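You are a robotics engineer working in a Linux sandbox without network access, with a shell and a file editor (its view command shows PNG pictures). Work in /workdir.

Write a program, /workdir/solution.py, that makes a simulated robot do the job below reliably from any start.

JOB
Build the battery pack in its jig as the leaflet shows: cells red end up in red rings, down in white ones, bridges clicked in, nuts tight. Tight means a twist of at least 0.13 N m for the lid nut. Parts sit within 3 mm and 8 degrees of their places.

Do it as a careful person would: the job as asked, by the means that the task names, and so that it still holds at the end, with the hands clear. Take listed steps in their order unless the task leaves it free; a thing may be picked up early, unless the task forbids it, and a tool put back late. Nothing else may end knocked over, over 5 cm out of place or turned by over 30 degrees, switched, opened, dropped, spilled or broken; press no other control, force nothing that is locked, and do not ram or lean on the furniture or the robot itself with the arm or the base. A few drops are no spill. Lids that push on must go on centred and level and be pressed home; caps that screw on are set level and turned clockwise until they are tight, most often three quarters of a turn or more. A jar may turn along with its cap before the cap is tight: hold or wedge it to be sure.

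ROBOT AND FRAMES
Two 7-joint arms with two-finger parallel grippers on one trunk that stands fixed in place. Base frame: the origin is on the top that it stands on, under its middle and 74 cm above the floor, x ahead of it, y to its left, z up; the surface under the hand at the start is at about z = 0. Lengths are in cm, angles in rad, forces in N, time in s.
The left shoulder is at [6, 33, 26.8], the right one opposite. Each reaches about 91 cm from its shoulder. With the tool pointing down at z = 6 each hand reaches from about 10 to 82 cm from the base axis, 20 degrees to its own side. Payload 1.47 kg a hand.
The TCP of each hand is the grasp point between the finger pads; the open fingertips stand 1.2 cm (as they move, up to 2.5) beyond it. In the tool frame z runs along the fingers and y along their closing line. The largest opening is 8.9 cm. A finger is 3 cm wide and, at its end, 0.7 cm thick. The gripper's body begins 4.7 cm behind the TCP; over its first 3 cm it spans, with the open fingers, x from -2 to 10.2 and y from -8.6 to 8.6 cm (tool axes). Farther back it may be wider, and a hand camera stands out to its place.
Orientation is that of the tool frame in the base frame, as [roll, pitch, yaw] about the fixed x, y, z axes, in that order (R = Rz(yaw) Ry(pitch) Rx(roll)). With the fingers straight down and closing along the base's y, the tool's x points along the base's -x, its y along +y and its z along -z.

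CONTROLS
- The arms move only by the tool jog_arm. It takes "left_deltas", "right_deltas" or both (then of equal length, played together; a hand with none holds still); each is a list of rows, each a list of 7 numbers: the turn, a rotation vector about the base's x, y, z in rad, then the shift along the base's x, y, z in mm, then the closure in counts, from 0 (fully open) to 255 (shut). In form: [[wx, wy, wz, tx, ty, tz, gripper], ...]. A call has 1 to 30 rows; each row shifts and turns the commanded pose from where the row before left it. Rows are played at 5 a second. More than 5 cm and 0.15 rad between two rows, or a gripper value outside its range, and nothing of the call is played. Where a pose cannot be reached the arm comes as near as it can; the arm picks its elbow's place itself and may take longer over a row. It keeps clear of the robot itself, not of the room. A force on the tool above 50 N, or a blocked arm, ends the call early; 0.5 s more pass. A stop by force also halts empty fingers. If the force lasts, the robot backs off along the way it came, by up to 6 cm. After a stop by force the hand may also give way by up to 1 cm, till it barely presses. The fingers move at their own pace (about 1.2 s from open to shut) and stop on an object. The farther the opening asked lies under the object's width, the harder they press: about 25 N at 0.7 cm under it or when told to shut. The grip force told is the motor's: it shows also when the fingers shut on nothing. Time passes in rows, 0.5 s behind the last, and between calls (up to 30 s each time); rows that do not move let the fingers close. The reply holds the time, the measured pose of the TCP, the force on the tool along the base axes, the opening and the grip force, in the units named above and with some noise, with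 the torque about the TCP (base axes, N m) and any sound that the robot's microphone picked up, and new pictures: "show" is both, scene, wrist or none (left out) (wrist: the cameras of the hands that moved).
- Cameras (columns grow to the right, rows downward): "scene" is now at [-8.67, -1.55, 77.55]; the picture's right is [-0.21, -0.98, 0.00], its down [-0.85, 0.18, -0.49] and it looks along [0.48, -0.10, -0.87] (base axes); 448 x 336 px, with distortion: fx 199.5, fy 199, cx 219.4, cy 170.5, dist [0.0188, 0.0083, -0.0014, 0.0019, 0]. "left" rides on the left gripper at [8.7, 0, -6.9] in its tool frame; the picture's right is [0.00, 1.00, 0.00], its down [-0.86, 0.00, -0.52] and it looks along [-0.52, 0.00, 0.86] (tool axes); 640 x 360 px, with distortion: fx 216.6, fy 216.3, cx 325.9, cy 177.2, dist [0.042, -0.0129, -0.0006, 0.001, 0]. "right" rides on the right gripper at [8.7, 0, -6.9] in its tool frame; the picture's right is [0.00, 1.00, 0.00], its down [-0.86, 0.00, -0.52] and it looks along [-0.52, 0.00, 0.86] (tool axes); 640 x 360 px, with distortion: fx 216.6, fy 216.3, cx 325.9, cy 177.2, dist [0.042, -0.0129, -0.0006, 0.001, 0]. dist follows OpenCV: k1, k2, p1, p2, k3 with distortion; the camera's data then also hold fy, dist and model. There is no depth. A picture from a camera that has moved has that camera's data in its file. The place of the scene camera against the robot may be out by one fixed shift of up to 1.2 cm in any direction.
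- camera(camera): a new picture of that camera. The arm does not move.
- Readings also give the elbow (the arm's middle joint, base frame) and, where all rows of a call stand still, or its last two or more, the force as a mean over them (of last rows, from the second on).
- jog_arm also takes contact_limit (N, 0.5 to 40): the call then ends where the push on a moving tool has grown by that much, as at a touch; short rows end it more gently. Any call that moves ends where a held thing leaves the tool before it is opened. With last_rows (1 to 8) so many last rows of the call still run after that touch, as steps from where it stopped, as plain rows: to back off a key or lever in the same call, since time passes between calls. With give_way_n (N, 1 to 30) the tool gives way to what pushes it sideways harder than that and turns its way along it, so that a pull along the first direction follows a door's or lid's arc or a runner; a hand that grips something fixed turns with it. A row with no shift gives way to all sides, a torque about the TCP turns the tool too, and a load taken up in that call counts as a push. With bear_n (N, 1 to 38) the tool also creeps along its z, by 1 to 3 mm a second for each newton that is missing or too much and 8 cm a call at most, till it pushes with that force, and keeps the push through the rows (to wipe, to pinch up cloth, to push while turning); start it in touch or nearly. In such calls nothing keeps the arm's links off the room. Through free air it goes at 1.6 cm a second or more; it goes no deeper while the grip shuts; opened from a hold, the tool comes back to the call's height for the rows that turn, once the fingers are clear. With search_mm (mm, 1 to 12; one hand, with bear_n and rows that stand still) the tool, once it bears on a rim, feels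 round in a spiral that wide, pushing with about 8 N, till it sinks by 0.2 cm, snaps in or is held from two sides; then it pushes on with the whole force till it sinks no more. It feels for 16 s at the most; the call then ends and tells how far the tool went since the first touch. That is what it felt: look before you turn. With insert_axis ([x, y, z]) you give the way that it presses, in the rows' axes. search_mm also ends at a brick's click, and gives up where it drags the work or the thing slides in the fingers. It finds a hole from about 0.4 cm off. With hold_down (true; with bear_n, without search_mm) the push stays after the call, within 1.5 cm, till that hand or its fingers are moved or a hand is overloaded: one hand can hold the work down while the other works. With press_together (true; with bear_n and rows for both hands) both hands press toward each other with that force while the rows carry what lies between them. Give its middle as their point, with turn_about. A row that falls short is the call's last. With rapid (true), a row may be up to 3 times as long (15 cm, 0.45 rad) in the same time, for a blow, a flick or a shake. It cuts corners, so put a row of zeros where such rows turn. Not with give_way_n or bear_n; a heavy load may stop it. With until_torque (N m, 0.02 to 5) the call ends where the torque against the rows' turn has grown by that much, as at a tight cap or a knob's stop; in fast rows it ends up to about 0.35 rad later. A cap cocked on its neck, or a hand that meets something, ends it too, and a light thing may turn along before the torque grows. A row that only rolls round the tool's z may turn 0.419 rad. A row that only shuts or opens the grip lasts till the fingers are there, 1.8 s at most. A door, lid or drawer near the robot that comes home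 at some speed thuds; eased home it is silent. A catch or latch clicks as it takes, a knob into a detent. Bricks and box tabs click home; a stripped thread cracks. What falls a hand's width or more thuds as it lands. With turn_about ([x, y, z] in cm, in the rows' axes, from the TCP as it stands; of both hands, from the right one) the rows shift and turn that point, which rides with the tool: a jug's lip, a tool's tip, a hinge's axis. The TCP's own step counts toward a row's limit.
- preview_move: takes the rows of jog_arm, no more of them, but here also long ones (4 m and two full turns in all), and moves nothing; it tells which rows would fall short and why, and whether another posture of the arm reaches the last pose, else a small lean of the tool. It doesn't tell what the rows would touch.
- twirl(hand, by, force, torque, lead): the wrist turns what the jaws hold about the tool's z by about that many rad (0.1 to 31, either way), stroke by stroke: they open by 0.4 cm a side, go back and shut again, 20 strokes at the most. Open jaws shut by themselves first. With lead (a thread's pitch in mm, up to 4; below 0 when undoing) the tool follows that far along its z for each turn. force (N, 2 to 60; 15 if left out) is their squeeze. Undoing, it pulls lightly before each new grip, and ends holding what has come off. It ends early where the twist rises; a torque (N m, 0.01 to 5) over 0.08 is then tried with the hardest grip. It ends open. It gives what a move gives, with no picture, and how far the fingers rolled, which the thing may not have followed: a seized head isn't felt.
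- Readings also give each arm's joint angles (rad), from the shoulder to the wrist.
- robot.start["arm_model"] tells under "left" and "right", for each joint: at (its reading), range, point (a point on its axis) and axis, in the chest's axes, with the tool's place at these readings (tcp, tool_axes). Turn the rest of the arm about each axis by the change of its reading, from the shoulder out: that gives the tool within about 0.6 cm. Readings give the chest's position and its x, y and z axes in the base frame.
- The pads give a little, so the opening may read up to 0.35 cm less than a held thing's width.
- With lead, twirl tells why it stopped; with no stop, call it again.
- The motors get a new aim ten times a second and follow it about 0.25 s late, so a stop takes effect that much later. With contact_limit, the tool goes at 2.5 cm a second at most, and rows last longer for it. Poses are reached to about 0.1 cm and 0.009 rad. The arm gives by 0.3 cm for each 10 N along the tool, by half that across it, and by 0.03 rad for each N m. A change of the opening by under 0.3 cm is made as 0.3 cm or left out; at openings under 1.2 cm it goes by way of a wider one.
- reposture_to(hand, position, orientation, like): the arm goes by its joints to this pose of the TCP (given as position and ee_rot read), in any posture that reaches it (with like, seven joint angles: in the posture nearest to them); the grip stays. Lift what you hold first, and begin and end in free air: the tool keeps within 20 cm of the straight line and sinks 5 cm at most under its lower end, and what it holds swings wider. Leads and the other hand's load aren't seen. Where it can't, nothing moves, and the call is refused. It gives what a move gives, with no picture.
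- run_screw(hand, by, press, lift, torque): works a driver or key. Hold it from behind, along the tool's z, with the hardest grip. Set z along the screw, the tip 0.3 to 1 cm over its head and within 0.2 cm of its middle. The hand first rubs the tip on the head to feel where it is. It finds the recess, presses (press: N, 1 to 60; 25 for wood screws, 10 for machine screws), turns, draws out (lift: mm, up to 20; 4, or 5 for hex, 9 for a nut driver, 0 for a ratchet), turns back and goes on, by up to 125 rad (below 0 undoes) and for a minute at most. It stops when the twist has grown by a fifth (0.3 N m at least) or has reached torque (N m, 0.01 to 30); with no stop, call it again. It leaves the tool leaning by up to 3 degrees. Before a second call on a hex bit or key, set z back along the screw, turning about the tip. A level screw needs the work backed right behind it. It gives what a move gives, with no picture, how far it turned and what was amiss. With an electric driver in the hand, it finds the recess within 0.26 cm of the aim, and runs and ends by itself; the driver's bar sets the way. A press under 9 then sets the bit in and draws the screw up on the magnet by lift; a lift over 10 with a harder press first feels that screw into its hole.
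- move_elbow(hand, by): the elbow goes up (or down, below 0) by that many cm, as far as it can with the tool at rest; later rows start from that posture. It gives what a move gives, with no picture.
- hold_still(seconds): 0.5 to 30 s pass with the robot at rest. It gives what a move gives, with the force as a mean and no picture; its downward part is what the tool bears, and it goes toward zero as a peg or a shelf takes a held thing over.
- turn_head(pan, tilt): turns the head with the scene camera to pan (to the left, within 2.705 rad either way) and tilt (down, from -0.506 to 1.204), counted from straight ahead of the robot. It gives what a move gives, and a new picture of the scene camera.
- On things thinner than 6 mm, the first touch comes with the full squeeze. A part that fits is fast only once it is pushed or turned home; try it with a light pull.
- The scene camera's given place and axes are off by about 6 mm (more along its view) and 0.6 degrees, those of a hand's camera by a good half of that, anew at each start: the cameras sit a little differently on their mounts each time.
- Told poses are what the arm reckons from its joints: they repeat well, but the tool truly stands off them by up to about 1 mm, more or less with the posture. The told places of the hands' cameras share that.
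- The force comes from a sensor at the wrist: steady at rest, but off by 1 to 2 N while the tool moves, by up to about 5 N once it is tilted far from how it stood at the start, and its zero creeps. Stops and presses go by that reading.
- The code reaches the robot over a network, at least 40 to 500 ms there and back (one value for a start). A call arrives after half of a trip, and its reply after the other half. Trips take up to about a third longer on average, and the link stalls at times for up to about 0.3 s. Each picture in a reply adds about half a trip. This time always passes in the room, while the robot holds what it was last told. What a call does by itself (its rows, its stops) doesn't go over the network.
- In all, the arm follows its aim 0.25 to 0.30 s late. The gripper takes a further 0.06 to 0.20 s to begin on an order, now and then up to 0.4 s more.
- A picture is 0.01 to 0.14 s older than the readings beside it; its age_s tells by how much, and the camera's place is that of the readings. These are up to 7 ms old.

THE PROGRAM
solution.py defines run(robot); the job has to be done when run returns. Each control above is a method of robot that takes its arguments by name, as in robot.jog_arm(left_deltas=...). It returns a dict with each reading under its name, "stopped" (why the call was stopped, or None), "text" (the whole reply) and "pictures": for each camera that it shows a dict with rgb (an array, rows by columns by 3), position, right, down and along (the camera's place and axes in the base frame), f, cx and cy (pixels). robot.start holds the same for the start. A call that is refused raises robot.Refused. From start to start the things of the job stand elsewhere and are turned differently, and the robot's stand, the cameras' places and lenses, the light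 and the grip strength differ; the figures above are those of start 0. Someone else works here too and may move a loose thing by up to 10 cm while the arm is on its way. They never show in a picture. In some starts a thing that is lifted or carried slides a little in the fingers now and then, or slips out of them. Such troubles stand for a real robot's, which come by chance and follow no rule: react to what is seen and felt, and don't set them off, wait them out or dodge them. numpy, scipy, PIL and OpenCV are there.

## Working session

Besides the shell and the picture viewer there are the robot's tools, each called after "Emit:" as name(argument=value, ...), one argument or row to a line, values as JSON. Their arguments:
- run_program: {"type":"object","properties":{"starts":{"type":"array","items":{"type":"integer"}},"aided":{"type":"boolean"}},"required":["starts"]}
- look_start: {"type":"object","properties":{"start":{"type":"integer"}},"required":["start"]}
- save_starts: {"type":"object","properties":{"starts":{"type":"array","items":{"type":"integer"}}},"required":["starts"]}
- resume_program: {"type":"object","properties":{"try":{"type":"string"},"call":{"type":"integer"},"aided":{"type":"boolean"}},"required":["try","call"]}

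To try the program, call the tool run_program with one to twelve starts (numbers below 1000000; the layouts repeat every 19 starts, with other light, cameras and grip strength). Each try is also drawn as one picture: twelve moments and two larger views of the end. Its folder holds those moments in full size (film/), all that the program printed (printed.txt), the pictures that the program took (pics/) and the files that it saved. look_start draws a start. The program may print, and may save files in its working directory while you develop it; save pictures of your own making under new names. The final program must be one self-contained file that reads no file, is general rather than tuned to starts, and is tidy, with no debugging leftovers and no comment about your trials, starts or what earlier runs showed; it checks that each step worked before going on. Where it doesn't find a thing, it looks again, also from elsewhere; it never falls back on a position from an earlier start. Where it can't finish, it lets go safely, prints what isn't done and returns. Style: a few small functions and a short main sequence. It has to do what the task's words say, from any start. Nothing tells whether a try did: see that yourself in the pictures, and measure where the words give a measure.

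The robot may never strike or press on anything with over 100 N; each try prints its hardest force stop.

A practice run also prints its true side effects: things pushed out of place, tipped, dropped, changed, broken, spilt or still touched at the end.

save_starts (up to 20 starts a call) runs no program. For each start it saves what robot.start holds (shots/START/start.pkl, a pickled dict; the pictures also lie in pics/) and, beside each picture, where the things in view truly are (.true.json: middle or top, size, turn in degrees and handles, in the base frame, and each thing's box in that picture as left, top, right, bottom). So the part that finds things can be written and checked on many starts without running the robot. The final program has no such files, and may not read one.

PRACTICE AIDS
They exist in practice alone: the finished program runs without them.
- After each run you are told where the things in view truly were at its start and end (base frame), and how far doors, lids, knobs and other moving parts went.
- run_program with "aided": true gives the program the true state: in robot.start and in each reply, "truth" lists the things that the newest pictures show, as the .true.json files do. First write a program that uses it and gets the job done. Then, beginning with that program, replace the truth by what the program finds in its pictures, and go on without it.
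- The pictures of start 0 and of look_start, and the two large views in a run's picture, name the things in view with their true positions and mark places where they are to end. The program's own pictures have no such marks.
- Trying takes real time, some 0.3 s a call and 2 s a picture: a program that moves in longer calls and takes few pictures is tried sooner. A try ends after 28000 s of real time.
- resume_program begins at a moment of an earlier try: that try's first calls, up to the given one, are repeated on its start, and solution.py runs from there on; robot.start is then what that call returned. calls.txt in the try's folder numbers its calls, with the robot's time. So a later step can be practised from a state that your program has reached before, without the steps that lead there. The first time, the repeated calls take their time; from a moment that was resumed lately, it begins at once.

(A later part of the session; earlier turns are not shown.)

```bash
cd /workdir && cat src/30_vision.py src/60_finding.py
```

```text
# ---------------------------------------------------------------- seeing

def tone(rgb):
    """Two hue figures and the brightness of colours that are told relative to the jig's grey."""
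    return np.log(np.asarray(rgb, "f4") + 0.06) @ np.array([[1, 0, 1 / 3], [-1, -1, 1 / 3], [0, 1, 1 / 3]], "f4")


TONES = {name: tone(rgb) for name, rgb in COLOURS.items()}
SCATTER = np.vstack([np.zeros(9), np.random.default_rng(0).normal(size=(39, 9))])


def likeness(tones, ideal):
    """How well tones match ideal ones, from 0 to 1, allowing for shade and for paler or deeper hues."""
    red, blue, light = np.moveaxis(ideal.astype("f4") + 1e-4, -1, 0)
    depth = np.hypot(red, blue)
    redder, bluer, lighter = tones[..., 0] - red, tones[..., 1] - blue, tones[..., 2] - light
    along = (redder * red + bluer * blue) / depth / np.maximum(0.05 + 0.28 * depth, 0.12)
    across = (redder * blue - bluer * red) / depth / (0.12 + 0.08 * depth)
    return np.exp(-0.5 * (along ** 2 + across ** 2 + (lighter / (0.3 + 0.15 * (light < -0.6))) ** 2))


def paint(shape, frame, solids, faces):
    """The tones that faces of a posed shape should have: darker the less they look up, nan if unknown."""
    shade = 0.55 * (1 - np.clip(shape.FACES @ frame[2, :3], 0, 1))[faces] * (solids >= 0)
    return np.array([TONES[colour] for colour in shape.colours])[solids] - np.outer(shade, Z)


class View:
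    """A picture with its camera's pose and the bodies that may hide things in it."""

    def __init__(self, picture, mount=np.eye(4), grey=None):
        axes = np.column_stack([picture[name] for name in ("right", "down", "along")])
        self.told = pose(rot(rotvec(axes)), picture["position"])
        self.camera = self.told @ mount
        self.focal = np.array([picture["f"], picture.get("fy", picture["f"])])
        self.centre = np.array([picture["cx"], picture["cy"]])
        self.lens = np.array(picture.get("dist", np.zeros(5)), float)
        self.rgb = cv2.GaussianBlur(np.asarray(picture["rgb"], "f4"), (0, 0), 0.6)
        self.size = np.array(self.rgb.shape[1::-1])
        self.grey = np.full(3, 138.0) if grey is None else grey
        self.hand = []
        self.scene = []

    def pixels(self, points):
        """Pixels of points that are given in the camera's frame."""
        x, y = (np.clip(points[..., axis] / np.maximum(points[..., 2], 1e-3), -2, 2) for axis in (0, 1))
        k1, k2, p1, p2, k3 = self.lens
        square = np.minimum(x * x + y * y, 3.5)
        swell = 1 + square * (k1 + square * (k2 + square * k3)) + 2 * (p2 * x + p1 * y)
        return np.stack([x * swell + square * p2, y * swell + square * p1], -1) * self.focal + self.centre

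    def project(self, points):
        return self.pixels(apply(inv(self.camera), points))

    def rays(self, pixels):
        """Directions in the base frame in which pixels look."""
        points = np.c_[(pixels - self.centre) / self.focal, np.ones(len(pixels))]
        for _ in range(5):
            points[:, :2] += (pixels - self.pixels(points)) / self.focal
        return unit(points) @ self.camera[:3, :3].T

    def shows(self, pixels, margin=3):
        return ((pixels > margin) & (pixels < self.size - 1 - margin)).all(-1)

    def colour_at(self, pixels):
        grid = np.asarray(pixels, "f4").reshape(-1, pixels.shape[-2], 2)
        found = cv2.remap(self.rgb, grid, None, cv2.INTER_LINEAR, borderMode=cv2.BORDER_REPLICATE)
        return found.reshape(*pixels.shape[:-1], 3) / self.grey.astype("f4")

    def depth(self, rays, bodies):
        """How far each ray runs before it meets one of the bodies."""
        nearest = np.full(len(rays), np.inf)
        for shape, frame in bodies:
            sight = apply(frame, shape.middle) - self.camera[:3, 3]
            close = sight @ sight - (rays @ sight) ** 2 < shape.radius ** 2
            if close.any():
                eye = apply(inv(frame), self.camera[:3, 3])
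                nearest[close] = np.minimum(nearest[close], shape.cast(eye, rays[close] @ frame[:3, :3])[0])
        return nearest

    def balance(self, points):
        """Takes the plate's grey from those of the points that show it."""
        pixels = self.project(points)
        colours = self.colour_at(pixels)[self.shows(pixels)] * self.grey
        tones = tone(colours / 138)
        plain = (norm(tones[:, :2]) < 0.25) & (tones[:, 2] > -0.55)
        if plain.sum() > 40:
            self.grey = np.median(colours[plain], 0)

    def unexplained(self, colour):
        """Two layers: how well each pixel matches the colour, and whether it is free of known bodies."""
        free = np.ones(self.rgb.shape[:2], "u1")
        for index, (shape, frame) in enumerate(self.hand + self.scene):
            for name, dims, (ring, _) in zip(shape.colours, shape.dims, shape.outlines):
                points = apply(inv(self.camera) @ frame, np.vstack([ring + Z * level for level in dims[5:]]))
                if (index < len(self.hand) or name == colour) and points[:, 2].min() > 0.5:
                    cv2.fillConvexPoly(free, cv2.convexHull(self.pixels(points).round().astype("i4")), 0)
        free = cv2.erode(free, np.ones((3, 3), "u1"))
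        tones = tone(self.rgb / self.grey)
        shades = (0, 0.6) if colour in ("teal", "red", "orange") else (0,)
        match = np.max([likeness(tones, TONES[colour] - shade * Z) for shade in shades], 0)
        match *= match > np.maximum(likeness(tones, TONES["mat"]), likeness(tones, TONES["plate"] - 0.1 * Z))
        return np.dstack([match * free, free]).astype("f4")

    def sees(self, points, slack=0.25):
        """Which points lie in the picture with nothing known in front of them."""
        sight = points - self.camera[:3, 3]
        free = self.depth(unit(sight), self.hand + self.scene) > norm(sight) - slack
        return free & self.shows(self.project(points))


def visible_edges(shape, view, frame):
    """Edge points of a posed shape that show in a view, their normals there and the tones to each side."""
    eye = apply(inv(frame), view.camera[:3, 3])
    points, tangents, owner = shape.rims(eye)
    sight, distance = unit(points - eye), norm(points - eye)
    across = unit(np.cross(sight, tangents)) / view.focal[0]
    rays = np.vstack([sight + across * step for step in (-2.2, -0.7, 0.7, 2.2)])
    depths, solids, faces = (found.reshape(4, -1) for found in shape.cast(eye, rays))
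    colour, capped = shape.colours[solids], faces >= 16
    crease = (capped[1] != capped[2]) & (capped[0] == capped[1]) & (capped[2] == capped[3])
    crease &= (colour[0] == colour[1]) & (colour[2] == colour[3]) & (colour[1] != "unknown")
    keep = ((colour[1] != colour[2]) | crease) & (solids[1:3] == owner).any(0)
    keep &= ((solids == owner) | (depths > distance - 0.35))[1:3].all(0)
    points, tangents, across = points[keep], tangents[keep], across[keep] * distance[keep, None]
    pixels = view.project(apply(frame, points))
    along = unit(view.project(apply(frame, points + 0.01 * tangents)) - pixels)
    normals = along[:, ::-1] * [1, -1]
    normals *= np.sign(((view.project(apply(frame, points + across)) - pixels) * normals).sum(1))[:, None]
    free = view.sees(apply(frame, np.vstack([points - 2 * across, points + 2 * across]))).reshape(2, -1).all(0)
    before, after = (paint(shape, frame, solids[side], faces[side])[keep][free] for side in (1, 2))
    return points[free], pixels[free], normals[free], before, after


def match_edges(shape, view, frame, reach):
    """Visible edge points, their normals in the picture, and how far along these edges show, with what merit."""
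    points, pixels, normals, before, after = visible_edges(shape, view, frame)
    if not len(points):
        return points, normals, np.zeros((0, 3)), np.zeros((0, 3))
    steps = np.arange(-2 * reach - 4, 2 * reach + 5) / 2
    line, along = pixels[:, None] + steps[:, None] * normals[:, None], normals[:, None, ::-1] * [1, -1]
    profile = sum(view.colour_at(line + side * along) for side in (-1, 0, 1)) / 3
    tones, roots = tone(profile), np.sqrt(profile)
    slope, sharp = norm(roots[:, 5:-3] - roots[:, 3:-5]), norm(profile[:, 5:-3] - profile[:, 3:-5])
    merit = slope / (slope + 0.08) * np.pad((slope[:, 1:-1] >= slope[:, :-2]) & (slope[:, 1:-1] > slope[:, 2:]),
                                            ((0, 0), (1, 1)))
    shadow = np.concatenate([(tones[:, 2 * reach] - before)[:, 2], (tones[:, -1 - 2 * reach] - after)[:, 2]])
    shadow = np.clip(np.median([0, *shadow[np.isfinite(shadow)]]), -0.6, 0.1) * Z
    for ideal, own, other in ((before, tones[:, :-8], tones[:, 8:]), (after, tones[:, 8:], tones[:, :-8])):
        here, there = (likeness(side - shadow, ideal[:, None]) for side in (own, other))
        merit *= np.nan_to_num((0.1 + 0.9 * np.sqrt(here)) * np.clip(1 + 2 * (here - there), 0.1, 1), nan=1.0)
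    best = np.argsort(-merit[:, 1:-1], axis=1)[:, :3] + 1
    left, middle, right = (np.take_along_axis(sharp, best + step, 1) for step in (-1, 0, 1))
    fine = np.clip(0.5 * (left - right) / np.minimum(left - 2 * middle + right, -1e-6), -1, 1)
    return points, normals, steps[best + 4] + fine / 2, np.take_along_axis(merit, best, 1)


def consensus(slopes, offsets, merits, numbers, reach):
    """The change of the numbers that brings the most edge points onto edges, and the share of them that it does.

    The numbers count in their spreads. Several first guesses are refined side by side.
    """
    guesses = SCATTER[:len(SCATTER) if reach > 2 else 1, :len(numbers)]
    changes = guesses / np.hypot(1, norm(slopes.T) / np.sqrt(len(slopes)) * 2.5 / reach)
    for scale in np.linspace(max(1, reach / 4), max(0.4, reach / 8), 6):
        weights = merits / (1 + ((offsets - (changes @ slopes.T)[..., None]) / scale) ** 2) ** 2
        stiffness = (slopes.T * weights.sum(2)[:, None]) @ slopes + np.eye(len(numbers))
        changes = np.linalg.solve(stiffness, (dot(weights, offsets) @ slopes - numbers)[..., None])[..., 0]
    hits = (np.minimum(merits / 0.3, 1) * np.exp(-0.5 * (offsets - (changes @ slopes.T)[..., None]) ** 2)).max(2)
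    best = np.argmax(hits.sum(1) - dot(numbers + changes, numbers + changes))
    return changes[best], float(hits[best].mean())


def adjust(shape, views, place, spread, reaches):
    """Fits numbers to the pictures. place(numbers) gives the shape's pose and each view's camera."""
    def positions(numbers):
        frame, cameras = place(numbers @ steps)
        return np.concatenate([dot(view.pixels(apply(inv(camera) @ frame, points)), normals)
                               for view, camera, (points, normals, _, _) in zip(views, cameras, matches)])

    steps = np.diag(spread)[np.flatnonzero(spread)]
    numbers, support = np.zeros(len(steps)), 0.0
    for reach in reaches:
        frame, cameras = place(numbers @ steps)
        for view, camera in zip(views, cameras):
            view.camera = camera
        matches = [match_edges(shape, view, frame, reach) for view in views]
        offsets, merits = (np.vstack(column) for column in list(zip(*matches))[2:])
        if len(merits) < 8:
            return numbers @ steps, 0.0
        here = positions(numbers)
        slopes = np.array([positions(numbers + step) - here for step in np.eye(len(steps)) / 100]).T * 100
        change, support = consensus(slopes, offsets, merits, numbers, reach)
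        numbers += change
    return numbers @ steps, support


def fit(shape, views, frame, spread, reaches=(6, 3, 2), axes=np.eye(3)):
    """The pose near frame that the pictures show, and the share of its edges that they bear out.

    The spread tells how freely it may shift along and turn about each of the axes.
    """
    def place(numbers):
        step = np.r_[axes @ numbers[:3], axes @ numbers[3:]]
        return nudged(frame, step, apply(frame, shape.middle)), [view.camera for view in views]

    numbers, support = adjust(shape, views, place, spread, reaches)
    return place(numbers)[0], support


def colouring(shape, views, frame):
    """How well the pictures show each of the shape's main colours at a pose, from 0 to 1."""
    matches, colours = [np.zeros(0)], [[]]
    for view in views:
        corners = view.project(apply(frame, list(itertools.product(*zip(shape.low, shape.high)))))
        low, high = np.maximum(corners.min(0), 2), np.minimum(corners.max(0), view.size - 3)
        if (high - low).min() < 2:
            continue
        step = max(1.0, np.sqrt(np.prod(high - low) / 1500))
        pixels = np.mgrid[low[0]:high[0]:step, low[1]:high[1]:step].reshape(2, -1).T
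        rays = view.rays(pixels)
        distance, solids, faces = shape.cast(apply(inv(frame), view.camera[:3, 3]), rays @ frame[:3, :3])
        match = likeness(tone(view.colour_at(pixels)), paint(shape, frame, solids, faces))
        seen = (view.depth(rays, view.hand + view.scene) > distance - 0.25) & np.isfinite(match)
        matches.append(np.minimum(match[seen] / 0.3, 1))
        colours.append(shape.colours[solids[seen]])
    matches, colours = np.concatenate(matches), np.concatenate(colours)
    shares = [matches[colours == colour].mean() for colour in set(colours) if np.mean(colours == colour) > 0.06]
    return float(np.prod(shares) ** (1 / len(shares))) if len(matches) > 20 else 0.0


# ---------------------------------------------------------------- finding things

SURE = 0.3                       # the least merit of a fit that counts


def stencil(solids, yaw):
    """A filter that answers to the outline of some solids from above, at a turn."""
    dims = np.array([solid[1:6] for solid in solids])
    reach = int((norm(abs(dims[:, :2]) + dims[:, 2:4]).max() + 1) / GRAIN)
    spots = np.mgrid[-reach:reach + 1, -reach:reach + 1].transpose(1, 2, 0) * GRAIN @ rot(Z * yaw)[:2, :2]
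    beyond = np.min([beyond_outline(spots[..., 0] - x, spots[..., 1] - y, *size) for x, y, *size in dims], 0)
    inside, round_it = beyond < 0, (beyond > 0.3) & (beyond < 1)
    return (inside / inside.sum() - 0.7 * round_it / round_it.sum()).astype("f4")


def guesses(bench, views, kind, count, middle, reach, ceiling=0):
    """Rough poses at which the views show a kind's colours, for each way it can lie on what is under the ceiling."""
    spots = np.mgrid[-reach[0]:reach[0]:GRAIN, -reach[1]:reach[1]:GRAIN, 0:1][..., 0].transpose(1, 2, 0)
    spots += middle
    ground = bench.ground(spots)
    overhang = np.ones([int(1.3 * kind.shape.high[0] / GRAIN)] * 2)
    spots[..., 2] = cv2.dilate(np.where(ground < 2, bench.floor(ceiling)(spots), 0), overhang)
    layers = {colour: [view.unexplained(colour) for view in views] for colour in kind.keys}

    @functools.cache
    def heat(colour, height):
        total = sum(cv2.remap(layer, view.project(spots + Z * height).astype("f4"), None, cv2.INTER_LINEAR)
                    for view, layer in zip(views, layers[colour]))
        return total[..., 0] / (total[..., 1] + 0.3) * (ground < 2)

    found = []
    for rest in kind.rests:
        keys = [[solid for solid in kind.shape.placed(rest) if solid[0] == colour] for colour in kind.keys]
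        heats = [heat(colour, round(max(high - 0.2, low) if high - low < 2.5 else (low + high) / 2, 1))
                 for (colour, *_, low, high), *_ in keys]
        half_x, half_y = keys[0][0][3:5]
        yaws = np.arange(12 if abs(half_x - half_y) > 0.1 else 1) * np.pi / 12
        scores = np.array([np.mean([cv2.filter2D(layer, -1, stencil(key, yaw)) for key, layer in zip(keys, heats)], 0)
                           for yaw in yaws])
        for _ in range(count):
            turn, row, column = np.unravel_index(scores.argmax(), scores.shape)
            found.append((scores.max(), shift(spots[row, column]) @ spin(yaws[turn]) @ rest))
            scores[:, norm(spots - spots[row, column]) < 0.5 + max(half_x, half_y) * 0.6] = 0
    return [frame for score, frame in found if score > 0.15]


def find_pack(bench, view):
    """Finds the lower holder by its rings, which are all bright in red light. Tells whether it did."""
    holder = lower_holder(["unknown"] * 6)
    spots = np.mgrid[-4:4.1:0.2, -3:3.1:0.2].transpose(1, 2, 0)
    radii = norm(spots[:, :, None] - POCKETS).min(2)
    pattern = (np.exp(-((radii - 1.12) / 0.25) ** 2) + 0.4 * (radii < 0.45)).astype("f4")
    spots = np.mgrid[-30:30:0.2, -20:20:0.2, RING_TOP:2][..., 0].transpose(1, 2, 0)
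    matches = []
    for yaw in np.arange(-0.6, 0.61, 0.1):
        frame = bench.pack @ spin(yaw)
        scores = cv2.matchTemplate(view.colour_at(view.project(apply(frame, spots)))[..., 0], pattern,
                                   cv2.TM_CCOEFF_NORMED)
        row, column = np.unravel_index(scores.argmax(), scores.shape)
        matches.append((scores.max(), frame @ shift(spots[row + 20, column + 15] * [1, 1, 0])))
    score, frame = max(matches, key=lambda match: match[0])
    if score > 0.3:
        bench.jig = bench.pack = fit(holder, [view], frame, (0.3, 0.3, 0, 0, 0, 0.1), (3, 2))[0]
    return score > 0.3


def ring_colours(views, pack):
    """The colour of each pocket's ring."""
    rings = apply(pack, [circle(24) * 1.12 + [x, y, RING_TOP] for x, y in POCKETS])
    redness = np.median([tone(view.colour_at(view.project(rings)))[..., 0] for view in views], (0, 2))
    return ["red" if value > 0.27 else "white" for value in redness]


def calibrate(bench, arm, views):
    """Finds how the camera sits on the hand, and the pack's exact pose, from views all round. Tells if it did."""
    def place(numbers):
        mount = arm.mount @ pose(rot(numbers[3:6]), numbers[:3])
        return bench.pack @ shift([*numbers[6:8], 0]) @ spin(numbers[8]), [view.told @ mount for view in views]

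    for view in views:
        view.scene = []
    for solids, reaches in (((), (10, 5)), (bench.stack.solids, (3, 2, 2))):
        shape = Shape(PLATE_TOP, *solids, ground="mat")
        numbers, support = adjust(shape, views, place, [0.4] * 3 + [0.006] * 3 + [0.5, 0.5, 0.03], reaches)
        bench.jig = bench.pack = place(numbers)[0]
        arm.mount = arm.mount @ pose(rot(numbers[3:6]), numbers[:3])
    return support > 0.5


def best_views(views, shape, frame, count=3):
    """The few views that show most of a posed shape, from as near as can be."""
    points = apply(frame, shape.skin(1.0))
    worth = [view.sees(points, 0).mean() / norm(view.camera[:3, 3] - frame[:3, 3]) for view in views]
    return [views[index] for index in np.argsort(worth)[::-1][:count] if worth[index] > 0.005]


def settled(bench, kind, frame):
    """The pose in which a part comes to rest if it is laid level where it is, the nearest way up."""
    turn, middle = frame[:3, :3], apply(frame, kind.shape.middle)
    ups = [rest[2, :3] for rest in kind.rests] + [unit(turn[2] * [1, 1, 0])] * (kind in (CELLS, NUTS))
    up = turn @ max(ups, key=lambda up: up @ turn[2])
    turn = rot(unit(np.cross(up, Z)) * angle(up, Z)) @ turn
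    points = kind.shape.skin(0.2) - kind.shape.middle
    lowest = (points @ turn[2]).min()
    points = points[points @ turn[2] < max(0, lowest + 0.9)]
    floor = bench.floor(middle[2] + lowest + kind.shape.radius * np.sin(angle(up, Z)) + 0.6)
    for step in (0.1, 0.03, 0.01):
        tips = Rotation.from_rotvec(np.vstack([0 * Z, circle(12) * step])).as_matrix()
        for _ in range(8):
            offsets = points @ (tips @ turn).swapaxes(1, 2)
            heights = (floor(offsets + middle) - offsets[..., 2]).max(1) + 0.02 * step * (np.arange(13) > 0)
            turn, middle[2] = tips[heights.argmin()] @ turn, heights.min()
            if not heights.argmin():
                break
    return pose(turn, middle - turn @ kind.shape.middle)


def examine(bench, views, kind, frame, reach):
    """Fits a part within reach pixels of a pose, at rest on the table if it may be. Gives a merit and its pose."""
    views, support = best_views(views, kind.shape, frame), 0.0
    for reaches in ((reach, reach // 2 + 1), (2, 2)) * bool(views):
        frame, support = fit(kind.shape, views, settled(bench, kind, frame), (0.6, 0.6, 0, 0, 0, 0.25), reaches)
    merit = support * colouring(kind.shape, views, frame)
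    if not 0.08 < merit < 0.65:
        return merit, frame
    free, support = fit(kind.shape, views, frame, (0.4, 0.4, 0.4, 0.25, 0.25, 0.2), (reach, reach // 2 + 1, 3, 2))
    free_merit = support * colouring(kind.shape, views, free)
    return (merit, frame) if merit > free_merit - 0.15 else (free_merit, free)


def adopt(bench, views, kind, starts):
    """Adds to the bench the missing parts of a kind that the views show near the given poses."""
    for view in views:
        view.scene = bench.bodies()
    fitted = [examine(bench, views, kind, frame, 6) for frame in starts]
    for merit, frame in sorted(fitted, key=lambda result: -result[0]):
        core = apply(frame, kind.shape.middles[:1])
        apart = all(shape.distance(apply(inv(other), core)) > 0.1 for shape, other in bench.bodies()[1:])
        doubts = sum(norm(part.middle - apply(frame, kind.shape.middle)) < 1.5 for part in bench.lost)
        if bench.missing(kind) and merit > SURE + min(0.1 * doubts, 0.3) and apart:
            bench.parts.append(Part(kind, frame))


def spot(bench, views):
    """Adds to the bench all the missing parts that the views show. One that was lost may lie on top of things."""
    if bench.missing(CELLS):
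        adopt(bench, views, CELLS, [bench.jig @ shift([*cup, 0]) @ rest for cup in CUPS for rest in CELLS.rests[:2]])
    for kind in KINDS:
        if bench.missing(kind):
            for view in views:
                view.scene = bench.bodies()
            count, middle = bench.missing(kind) + (kind is NUTS), apply(bench.jig, (0, -9, 0))
            adopt(bench, views, kind, [frame for ceiling in ((0, 3, CRUISE) if bench.lost else (0,))
                                       for frame in guesses(bench, views, kind, count, middle, (28, 50), ceiling)])


def search(bench, kinds):
    """Looks all over the table, until no part of these kinds is missing."""
    places = [(-20, -14, np.pi), (-26, 3, 0), (0, -20, np.pi), (0, 7, 0), (26, 3, 0), (20, -14, np.pi), (-42, -6, 0)]
    sights = ((apply(bench.jig, (x, y, 0)), 30, yaw) for x, y, yaw in places if any(map(bench.missing, kinds)))
    views = []
    for view in glimpses(bench, sights):
        views.append(view)
        spot(bench, views[-3:])


def survey(bench):
    """Finds the pack, calibrates both hand cameras on it and finds the parts. Gives the rings' colours."""
    for step in ((0, 0, 0), (-14, 0, 0), (14, 0, 0), (0, 10, 0)):
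        view = look(bench, bench.arms[1:], apply(bench.jig, step), 40, 0)
        if find_pack(bench, view):
            break
    else:
        raise Trouble("the lower holder was not found")
    bench.stack, views = lower_holder(ring_colours([view], bench.pack)), []
    for arm in bench.arms[::-1]:
        side = arm.outward
        for distance in (27, 33):
            own = [look(bench, [arm], apply(bench.jig, (side * x, y, 0)), distance, side * yaw)
                   for x, y, yaw in ((-8, 0, 0), (-2, -7, np.pi / 2), (-8, -2, np.pi))]
            if calibrate(bench, arm, own):
                break
        views += own
    colours = ring_colours(views, bench.pack)
    bench.stack = lower_holder(colours)
    spot(bench, views)
    search(bench, KINDS)
    return colours
```

```bash
cd /workdir && cat src/40_arms.py src/50_bench.py src/70_planning.py
```

```text
# ---------------------------------------------------------------- the arms

OPEN = 8.89
CRUISE = 13.5                    # what passes above this height clears all that stands on the table
MARGIN = 2.0                     # that the robot keeps between its arms
EYE, GAZE = np.array([8.7, 0, -6.9]), np.array([-0.24, 0, 0.97])    # the hand camera and its freest direction
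MAST = np.array([[0, 0, 2, 5.5], [4, 0, 8, 4.5], *np.linspace([0, 0, 12, 2.5], [-16, 0, 75, 2.5], 12)])


class Trouble(Exception):
    """A step did not work."""


def gaps(balls, others):
    """The narrowest gap between two sets of balls, each ball as x, y, z and radius."""
    apart = norm(balls[..., :, None, :3] - others[..., None, :, :3])
    return (apart - balls[..., :, None, 3] - others[..., None, :, 3]).min((-1, -2))


class Chain:
    """An arm's kinematics, for many postures at once."""

    def __init__(self, model, chest):
        self.at, (self.lows, self.highs) = np.array(model["at"]), np.array(model["range"]).T
        self.points = points = apply(chest, model["point"])
        self.axes = axes = unit(np.array(model["axis"]) @ chest[:3, :3].T)
        self.tool = chest @ pose(rot(rotvec(np.array(model["tool_axes"]).T)), model["tcp"])
        back = axes[4] * np.sign(axes[4] @ (points[3] - points[4]))
        hand = [((0, 0, -14), 5.5), ((0, -3, -7), 4), ((0, 3, -7), 4), ((8.8, 0, -7.5), 2.8), ((0, 0, 0), 2.5)]
        balls = [*((0, points[0] * [1, 1, share], 5.5) for share in (0.1, 0.35, 0.6)),
                 *((0, points[0] + side * axes[1], 5.3) for side in (-5.5, 0, 5.5)),
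                 *((2, points[1] + share * (points[2] - points[1]), 6) for share in (0.4, 0.7, 1)),
                 *((3, points[3] + side * axes[3], 5.5) for side in (-4, 4)),
                 *((4, points[4] + length * back, 5.5) for length in (32, 24, 16, 8)),
                 (4, points[4], 6), (6, apply(self.tool, -22 * Z), 5),
                 *((6, apply(self.tool, centre), radius) for centre, radius in hand)]
        self.carriers, self.centres, self.radii = (np.array(column) for column in zip(*balls))

    def links(self, joints):
        """How each link has moved from the model's posture."""
        turns = ((joints - self.at)[..., None] * self.axes).reshape(-1, 3)
        links = np.tile(np.eye(4), (len(joints), 7, 1, 1))
        links[..., :3, :3] = Rotation.from_rotvec(turns).as_matrix().reshape(-1, 7, 3, 3)
        links[..., :3, 3] = self.points - (links[..., :3, :3] @ self.points[..., None])[..., 0]
        for index in range(1, 7):
            links[:, index] = links[:, index - 1] @ links[:, index]
        return links

    def tools(self, joints):
        return self.links(joints)[:, 6] @ self.tool

    def balls(self, joints):
        """Balls that fill the arm, from its foot to its fingers."""
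        links = self.links(joints)[:, self.carriers]
        centres = (links[..., :3, :3] @ self.centres[..., None])[..., 0] + links[..., :3, 3]
        return np.dstack([centres, np.tile(self.radii, (len(joints), 1))])

    def solve(self, goals, joints, rounds, easing=0.0):
        """Postures near the given ones that reach the goals, and which of them do."""
        for index in range(rounds):
            links = self.links(joints)
            tools, axes = links[:, 6] @ self.tool, (links[..., :3, :3] @ self.axes[..., None])[..., 0]
            points = (links[..., :3, :3] @ self.points[..., None])[..., 0] + links[..., :3, 3]
            miss = np.c_[(goals - tools)[:, :3, 3] / 50, rotvec(goals[:, :3, :3] @ tools[:, :3, :3].swapaxes(1, 2))]
            slopes = np.dstack([np.cross(axes, tools[:, None, :3, 3] - points) / 50, axes])
            ease = -easing * (index < rounds - 3) * joints * [0, 0, 1, 0, 0.4, 0, 0]
            wanted = miss[..., None] - slopes.swapaxes(1, 2) @ ease[..., None]
            step = ease + (slopes @ np.linalg.solve(slopes.swapaxes(1, 2) @ slopes + 1e-4 * np.eye(6), wanted))[..., 0]
            joints = joints + step / np.maximum(abs(step).max(1, keepdims=True) / 0.4, 1)
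        return joints, norm(miss) < 0.01

    def postures(self, goals):
        """Postures with the elbow up that reach the goals, and which of them do."""
        wrists = goals[:, :3, 3] - 25 * goals[:, :3, 2] - self.points[0]
        joints = np.tile([0, -0.1, 0, 2.2, 0, 1.0, 0], (len(goals), 1))
        joints[:, 0] = np.arctan2(wrists[:, 1], wrists[:, 0]) * self.axes[0, 2]
        left = self.tools(joints)[:, :3, :3].swapaxes(1, 2) @ goals[:, :3, :3]
        turn = np.arctan2(left[:, 1, 0] - left[:, 0, 1], left[:, 0, 0] + left[:, 1, 1])
        joints[:, 6] = turn * np.sign(self.axes[6] @ self.tool[:3, 2])
        joints, reached = self.solve(goals, joints, 16, easing=0.7)
        joints[:, 6] = (joints[:, 6] + np.pi) % (2 * np.pi) - np.pi
        return joints, reached

    def strain(self, joints, others):
        """How awkward each posture is: inf where a joint is at its end or the arm would meet something."""
        balls = self.balls(joints)
        play = np.minimum(joints - self.lows, self.highs - joints)
        room = np.minimum.reduce([gaps(balls[:, 15:], balls[:, :8]), gaps(balls[:, 6:], others),
                                  (balls[:, 6:18, 2] - balls[:, 6:18, 3]).min(1) - 8])
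        strain = 3 * np.exp(-play / 0.12).sum(1) + 3 * np.exp(-np.maximum(room, 0) / 1.5)
        elbow, wrist = balls[:, 9:11, :3].mean(1) - self.points[0], balls[:, 15, :3] - self.points[0]
        strain += ((elbow * unit(np.cross(Z, wrist))).sum(1) / 14) ** 2 + 0.2 * joints[:, 4] ** 2
        strain += 2 * np.maximum(0, -0.6 - joints[:, 1]) ** 2 + 3 * np.maximum(0, 0.7 - joints[:, 3])
        return np.where((play.min(1) > 0.07) & (room > 0), strain, np.inf)


class Arm:
    """One arm with its hand and camera. Both arms share the dict of the latest readings."""

    def __init__(self, robot, side, readings):
        self.robot, self.side, self.readings = robot, side, readings
        chest = pose(np.array(readings["chest axes"]).T, readings["chest position"])
        self.chain = Chain(readings["arm_model"][side], chest)
        self.outward = np.sign(self.chain.points[0, 1])
        self.mount, self.grey = np.eye(4), None
        self.closure = 0
        self.other = None
        self.load = None         # the held part, with its pose in the tool frame
        self.source = None       # the pose from which that part was taken
        self.shunned = []        # tool poses at which something went wrong
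        self.parked = False
        self.heard = ""

    def read(self, name):
        return np.array(self.readings[f"{self.side}_{name}"])

    @property
    def tool(self):
        return pose(Rotation.from_euler("xyz", self.read("ee_rot")).as_matrix(), self.read("position"))

    @property
    def joints(self):
        return self.read("joint angles")[None]

    @property
    def width(self):
        return float(self.read("gripper_width"))

    @property
    def hand(self):
        return gripper(round(self.width, 1))

    @property
    def held(self):
        """The pose of the part in the hand."""
        return self.tool @ self.load.frame

    @property
    def rest(self):
        """A posture out of the other arm's way."""
        swing = (1.0 if self.outward > 0 else -0.25) * self.chain.axes[0, 2]
        return np.array([[swing, -0.3, 0, 1.85, 0, 1.6, np.clip(self.joints[0, 6], -2, 2)]])

    def hull(self):
        """Points on the hand and its load, in the tool frame."""
        load = [apply(self.load.frame, self.load.kind.shape.corners)] if self.load else []
        return np.vstack([gripper(OPEN).corners, gripper(1.0).corners, *load])

    def call(self, control, **arguments):
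        try:
            reply = getattr(self.robot, control)(**arguments)
        except self.robot.Refused as refusal:
            raise Trouble(f"{control} was refused: {refusal}") from refusal
        self.readings.update({"pictures": {}, **reply})
        self.heard += "".join(line for line in reply["text"].splitlines() if line.startswith("heard"))
        self.parked = False
        return reply

    def play(self, steps, show="none", **options):
        """Plays steps of turn and shift. Tells why they were stopped, if they were."""
        rows = [[*map(float, step * np.repeat([1, 10], 3)), self.closure] for step in steps]
        while rows:
            deltas, rows = {f"{self.side}_deltas": rows[:30]}, rows[30:]
            stopped = self.call("jog_arm", **deltas, show="none" if rows else show, **options)["stopped"]
            if stopped:
                return stopped
        return None

    def glide(self, *frames, pace=4.0, **options):
        """Moves the tool through poses in straight lines, by at most pace cm a row."""
        steps = []
        for last, frame in zip((self.tool, *frames), frames):
            step = np.r_[rotvec(frame[:3, :3] @ last[:3, :3].T), (frame - last)[:3, 3]]
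            count = int(max(norm(step[:3]) / 0.145, norm(step[3:]) / pace)) + 1
            steps += [step / count] * count
        return self.play(steps + [np.zeros(6)], **options)

    def aim_width(self, width):
        """Sets the opening that the next rows ask for; 0 shuts the fingers."""
        self.closure = int(np.clip(round(253.3 * (1 - width / OPEN)), 0, 255)) if width else 255

    def set_width(self, width, **options):
        self.aim_width(width)
        return self.play([np.zeros(6)] * 2, **options)

    def reposture(self, frame, joints):
        turn = Rotation.from_matrix(frame[:3, :3]).as_euler("xyz")
        return self.call("reposture_to", hand=self.side, position=frame[:3, 3].tolist(), orientation=turn.tolist(),
                         like=joints.tolist())["stopped"]


# ---------------------------------------------------------------- the bench, and moving and looking over it

GRAIN = 0.25                     # of the maps of the table


class Bench:
    """The arms and what is known of the table: the jig, the pack with what is built into it, and what lies loose."""

    def __init__(self, robot):
        readings = dict(robot.start)
        self.arms = left, right = [Arm(robot, side, readings) for side in ("left", "right")]
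        left.other, right.other = right, left
        self.jig = self.pack = shift((28, 0, PLATE)) @ spin(-np.pi / 2)     # where to look first
        self.stack = None
        self.built, self.parts = [], []
        self.lost = []           # parts that could not be had where they were thought to be

    def ground(self, points):
        """Height of the table under points, with room kept round the leaflet, the bag, the mast and the walls."""
        along, ahead, _ = np.moveaxis(apply(inv(self.jig), points), -1, 0)
        height = np.where((abs(along) < 30) & (abs(ahead) < 12), PLATE, 0.0)
        for _, x, y, half_x, half_y, _, _, high in STANDS:
            height = np.where((abs(along - x) < half_x) & (abs(ahead - y) < half_y), PLATE + high, height)
        height = np.where((abs(along) < 33) & (ahead > 16.5), np.minimum((ahead - 14.5) * 1.4, 28), height)
        height = np.where((along > 38) & (abs(ahead - 4) < 14), 13, height)
        height = np.where((points[..., 0] < -4) | (norm(points[..., :2]) < 6), 3, height)
        return np.where((along > 63) | (ahead > 38), 40, height)

    def floor(self, ceiling):
        """A function that gives the height of what could bear something at points, if it is under the ceiling."""
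        def cells(points):
            return tuple(np.moveaxis(np.clip(points[..., :2] / GRAIN + 300.5, 0, 599).astype(int), -1, 0))

        tops, obstacles = np.zeros((600, 600), "f4"), self.obstacles()
        np.maximum.at(tops, cells(obstacles), obstacles[:, 2])
        for operation in (cv2.MORPH_CLOSE, cv2.MORPH_OPEN):
            tops = cv2.morphologyEx(tops, operation, np.ones((3, 3)))
        tops *= tops < ceiling
        return lambda points: np.maximum(self.ground(points), tops[cells(points)])

    def surroundings(self, arm, others=None):
        """Balls that an arm has to keep off: the mast, the wall to the right and the other arm, as in a posture."""
        balls = arm.other.chain.balls(arm.other.joints if others is None else others)[0]
        return np.vstack([MAST, [*apply(self.jig, (1059, 0, 30)), 1000], balls + [0, 0, 0, MARGIN]])

    def bodies(self, without=None):
        fixed = [(JIG, self.jig), (self.stack, self.pack)] if self.stack else []
        return fixed + [(part.kind.shape, part.frame) for part in self.parts if part is not without]

    def obstacles(self, without=None):
        return np.vstack([apply(frame, shape.skin(0.3)) for shape, frame in self.bodies(without)])

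    def lose(self, part):
        self.parts.remove(part)
        self.lost.append(part)

    def loose(self, kind):
        return [part for part in self.parts if part.kind is kind]

    def missing(self, kind):
        return kind.count - self.built.count(kind) - len(self.loose(kind))


def check(stopped):
    if stopped:
        raise Trouble(stopped)


def aloft(bench, arm, frame, extra=0.0):
    """The pose raised until the hand and its load clear everything on the table."""
    points = apply(frame, arm.hull())
    return raised(frame, max((np.maximum(bench.ground(points) + 3, CRUISE) + extra - points[:, 2]).max(), 0))


def route(bench, arm, goal):
    """Poses up, across and over the goal, the posture there, and whether the arm follows them with ease."""
    start, end = aloft(bench, arm, arm.tool), aloft(bench, arm, goal)
    first = arm.chain.solve(start[None], arm.joints, 10, easing=0.5)[0][0]
    (last,), (reached,) = arm.chain.postures(end[None])
    if not reached:
        raise Trouble("a pose is out of reach")
    between = arm.chain.tools(np.linspace(first, last, int(abs(last - first).max() / 0.28) + 2))[1:-1]
    between[:, 0, 3] = np.minimum(between[:, 0, 3], bench.jig[0, 3] + 16)
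    frames = [start, *(aloft(bench, arm, frame) for frame in between), end]
    postures = [arm.joints]
    for frame in (*frames, goal):
        postures.append(arm.chain.solve(frame[None], postures[-1], 4)[0])
    others = bench.surroundings(arm)
    strains = arm.chain.strain(np.vstack(postures[2:]), others)
    best = arm.chain.strain(arm.chain.postures(goal[None])[0], others)[0]
    return frames, last, np.isfinite(strains).all() and strains[-1] < best + 2


def travel(bench, arm, goal, **options):
    """Takes the tool up, over everything and down to the goal."""
    arm.shunned.append(goal)
    frames, posture, easy = route(bench, arm, goal)
    if not easy:
        check(arm.glide(aloft(bench, arm, frames[0], 5)))
        check(arm.reposture(aloft(bench, arm, frames[-1], 5), posture))
        frames = frames[-1:]
    check(arm.glide(frames[0], *frames, frames[-1], goal, **options))
    if not near(arm.tool, goal, 0.6, 0.06):
        check(arm.glide(goal, **options))
    if not near(arm.tool, goal, 0.6, 0.06):
        raise Trouble("the arm fell short of a pose")
    arm.shunned.pop()


def park(bench, arm):
    if not arm.parked:
        rest = arm.rest
        travel(bench, arm, arm.chain.tools(rest)[0])
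        if abs(arm.joints - rest)[0, 0] > 0.25:
            check(arm.reposture(arm.tool, rest[0]))
        arm.parked = True


def strains(bench, arm, tools):
    """How awkward it is for the arm to reach each tool pose with the other one parked, and the wrist's angles."""
    joints, reached = arm.chain.postures(tools)
    costs = arm.chain.strain(joints, bench.surroundings(arm, arm.other.rest))
    for frame in arm.shunned:
        costs += 3 * np.exp(-(((tools - frame)[:, :3] * [1.5, 1.5, 1.5, 0.1]) ** 2).sum((1, 2)))
    return np.where(reached, costs, np.inf), joints[:, 6]


def vantage(bench, arm, target, distance, yaw):
    """The cost of an easy tool pose that views the target from about that distance and side, and the pose."""
    choices = list(itertools.product((0, -0.4, 0.4, -0.8, 0.8, -1.6, 1.6), (0.15, -0.1, 0.4, -0.35, 0.6)))
    frames = []
    for swing, tilt in choices:
        turn = rot(Z * (yaw + swing)) @ DOWN @ rot(Y * tilt)
        frames.append(aloft(bench, arm, pose(turn, target - turn @ (EYE + distance * GAZE))))
    costs = strains(bench, arm, np.array(frames))[0] + abs(np.array(choices) - [0, 0.15]) @ [4, 4]
    return costs.min(), frames[costs.argmin()]


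def picture(bench, arm):
    """The view of the arm's camera, from the last reply if that has one."""
    pictures = arm.readings["pictures"]
    if arm.side not in pictures:
        pictures = arm.call("camera", camera=arm.side)["pictures"]
    view = View(pictures[arm.side], arm.mount, arm.grey)
    view.hand = [(arm.hand, arm.tool)]
    view.scene = bench.bodies()
    view.balance(apply(bench.jig, np.mgrid[-29:30, -11:12, 0:1].reshape(3, -1).T))
    arm.grey = view.grey
    return view


def look(bench, arms, target, distance, yaw):
    """A view of the target by whichever of the arms gets one more easily."""
    (cost, frame), arm = min(((vantage(bench, arm, target, distance, yaw), arm) for arm in arms),
                             key=lambda choice: choice[0][0] + 3 * choice[1].parked)
    if np.isinf(cost):
        raise Trouble("there is no view of a place")
    park(bench, arm.other)
    arm.aim_width(OPEN)
    travel(bench, arm, frame, show="wrist")
    return picture(bench, arm)


def glimpses(bench, sights):
    """Views of targets, each from a distance and a side, but for those that cannot be had."""
    for sight in sights:
        with contextlib.suppress(Trouble):
            yield look(bench, bench.arms, *sight)


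# ---------------------------------------------------------------- choosing grasps

WIDE, NARROW = 1.1, 0.5          # by how much the fingers open round a part to take it, and to let it go

Move = collections.namedtuple("Move", "cost arm part turn grasp goal")


def crowding(bench, tool, width, play, obstacles):
    """The cost of how near the hand comes to the table and the obstacles: inf where it would touch."""
    tips = np.mgrid[-1.5:1.6:0.5, -1:2:2, 1:2].reshape(3, -1).T * [1, (width + play) / 2 + 0.7, tip_reach(width)]
    points = apply(tool, np.vstack([gripper(width).corners, tips]))
    room = (points[:, 2] - bench.ground(points)).min()
    if room > 0.12:
        points = apply(inv(tool), obstacles)
        points = points[(points[:, 2] < 3.5) & (norm(points[:, :2]) < 12)]
        room = min(room, gripper(round(width + play, 1)).distance(points))
    return 2.5 * np.exp(-room / 0.25) if room > 0.12 else np.inf


def leaning(tools):
    """The cost of each tool pose's lean from straight down."""
    return np.where(tools[:, 2, 2] < -0.25, 4 * (1 + tools[:, 2, 2]), np.inf)


def efforts(bench, arms, tools, width, play, obstacles):
    """For each arm and tool pose, the cost of getting there and the wrist's angle."""
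    costs, wrists = np.tile(leaning(tools), (len(arms), 1)), np.zeros((len(arms), len(tools)))
    for index in np.flatnonzero(np.isfinite(costs[0])):
        costs[:, index] += crowding(bench, tools[index], width, play, obstacles)
    free = np.isfinite(costs[0])
    for row, arm in enumerate(arms if free.any() else ()):
        over = np.array([aloft(bench, arm, tool) for tool in tools[free]])
        strain, wrist = (found.reshape(2, -1) for found in strains(bench, arm, np.vstack([tools[free], over])))
        costs[row, free] += strain.mean(0)
        wrists[row, free] = wrist[0]
    return costs, wrists


def plan(bench, parts, goals, grasps):
    """The easiest move that carries one of the parts to one of the goals by one of the grasps, or None."""
    moves = [Move(np.inf, *[None] * 5)]
    obstacles = {part: bench.obstacles(part) for part in parts}
    for grasp, part in itertools.product(grasps, parts):
        starts, ends = part.frame @ part.kind.turns @ grasp.frame, goals @ grasp.frame
        if grasp.cost + leaning(starts).min() + leaning(ends).min() >= moves[-1].cost - 1:
            continue
        takes, before = efforts(bench, bench.arms, starts, grasp.width, WIDE, obstacles[part])
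        if np.isfinite(takes).any():
            puts, after = efforts(bench, bench.arms, ends, grasp.width, NARROW, obstacles[part])
            takes += [[arm.parked] + 0.15 * abs(wrists - arm.joints[0, 6]) for arm, wrists in zip(bench.arms, before)]
            costs = grasp.cost + takes[..., None] + puts[:, None] + 0.2 * abs(before[..., None] - after[:, None])
            side, turn, goal = np.unravel_index(costs.argmin(), costs.shape)
            if costs.min() < moves[-1].cost:
                moves.append(Move(costs.min(), bench.arms[side], part, part.kind.turns[turn], grasp, goals[goal]))
    return moves[-1] if len(moves) > 1 else None


def berths(bench, kind, rest, without=None):
    """Poses, turned every way, at a few free and flat places where a part can be set down."""
    radius = norm(apply(rest, kind.shape.corners)[:, :2] - apply(rest, kind.shape.middle)[:2]).max()
    spots = apply(bench.jig, np.mgrid[-27:28:3, -18:10:1.5, 0:1].reshape(3, -1).T)
    heights = bench.ground(spots[:, None] + np.vstack([circle(24) * (radius + 0.6), circle(24) * radius / 2]))
    room = cKDTree(bench.obstacles(without)[:, :2]).query(spots[:, :2])[0]
    worth = np.minimum(room, radius + 7) - 0.12 * norm(spots[:, :2] - [30, 0]) - np.maximum(22 - spots[:, 0], 0)
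    worth[(np.ptp(heights, axis=1) > 0) | (room < radius + 0.6)] = -np.inf
    found = []
    for _ in range(3):
        best = worth.argmax()
        place = [*spots[best, :2], heights[best, 0]]
        found += [shift(place) @ turn @ shift(apply(rest, kind.shape.middle) * [-1, -1, 0]) @ rest
                  for turn in SPINS[::2] if np.isfinite(worth[best])]
        worth[norm(spots - spots[best]) < 9] = -np.inf
    return np.array(found).reshape(-1, 4, 4)


def meeting(bench, giver, given, taken):
    """The cost and the pose of a part at which two hands can hold it in the air by these two grasps."""
    across = unit(given[:3, 2] - taken[:3, 2])
    down = unit(np.cross(np.cross(across, given[:3, 2] + taken[:3, 2] - 0.01 * given[:3, 0]), across))
    basis = np.array([np.cross(across, down), across, down]) * [[giver.outward], [-giver.outward], [-1]]
    frames = np.array([pose(rot(Z * yaw) @ rot(Y * roll) @ basis, (ahead, 0, 27))
                       for yaw in (0, -0.4, 0.4) for roll in np.arange(-3, 3, 0.5) for ahead in (34, 44)])
    costs, postures = 0, []
    for arm, grasp in ((giver, given), (giver.other, taken)):
        joints, reached = arm.chain.postures(frames @ grasp)
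        costs += np.where(reached, arm.chain.strain(joints, bench.surroundings(arm, arm.other.rest)), np.inf)
        postures.append(arm.chain.balls(joints))
    room = np.minimum(gaps(postures[0][:, :18], postures[1]), gaps(postures[0], postures[1][:, :18]))
    costs[room < MARGIN + 0.5] = np.inf
    return costs.min(), frames[costs.argmin()]


def plan_handover(bench, part, rest):
    """A move that carries a part into the air, and the grasp by which the other hand can set it down so."""
    kind, obstacles, takes, plans = part.kind, bench.obstacles(part), [], []
    for grasp in kind.grasps:
        costs = efforts(bench, bench.arms, part.frame @ kind.turns @ grasp.frame, grasp.width, WIDE, obstacles)[0]
        takes += [Move(grasp.cost + row.min(), arm, part, kind.turns[row.argmin()], grasp, None)
                  for arm, row in zip(bench.arms, costs) if np.isfinite(row.min())]
    upright = [grasp for grasp in kind.grasps if (rest @ grasp.frame)[2, 2] < -0.99 and grasp.cost < 2.5]
    pairs = itertools.product(takes, upright, kind.turns[::max(1, len(kind.turns) // 8)])
    for take, grasp, turn in sorted(pairs, key=lambda pair: pair[0].cost + pair[1].cost):
        between = inv(take.grasp.frame) @ turn @ grasp.frame
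        points = apply(between, gripper(round(grasp.width + WIDE, 1)).skin(0.6))
        room = gripper(round(take.grasp.width + NARROW, 1)).distance(points)
        if room > 0.35 and len(plans) < 10:
            cost, frame = meeting(bench, take.arm, take.grasp.frame, turn @ grasp.frame)
            if np.isfinite(cost):
                plans.append((take._replace(cost=take.cost + grasp.cost + cost + 1 / room, goal=frame),
                              grasp._replace(frame=turn @ grasp.frame)))
    return min(plans, key=lambda choice: choice[0].cost, default=(None, None))
```

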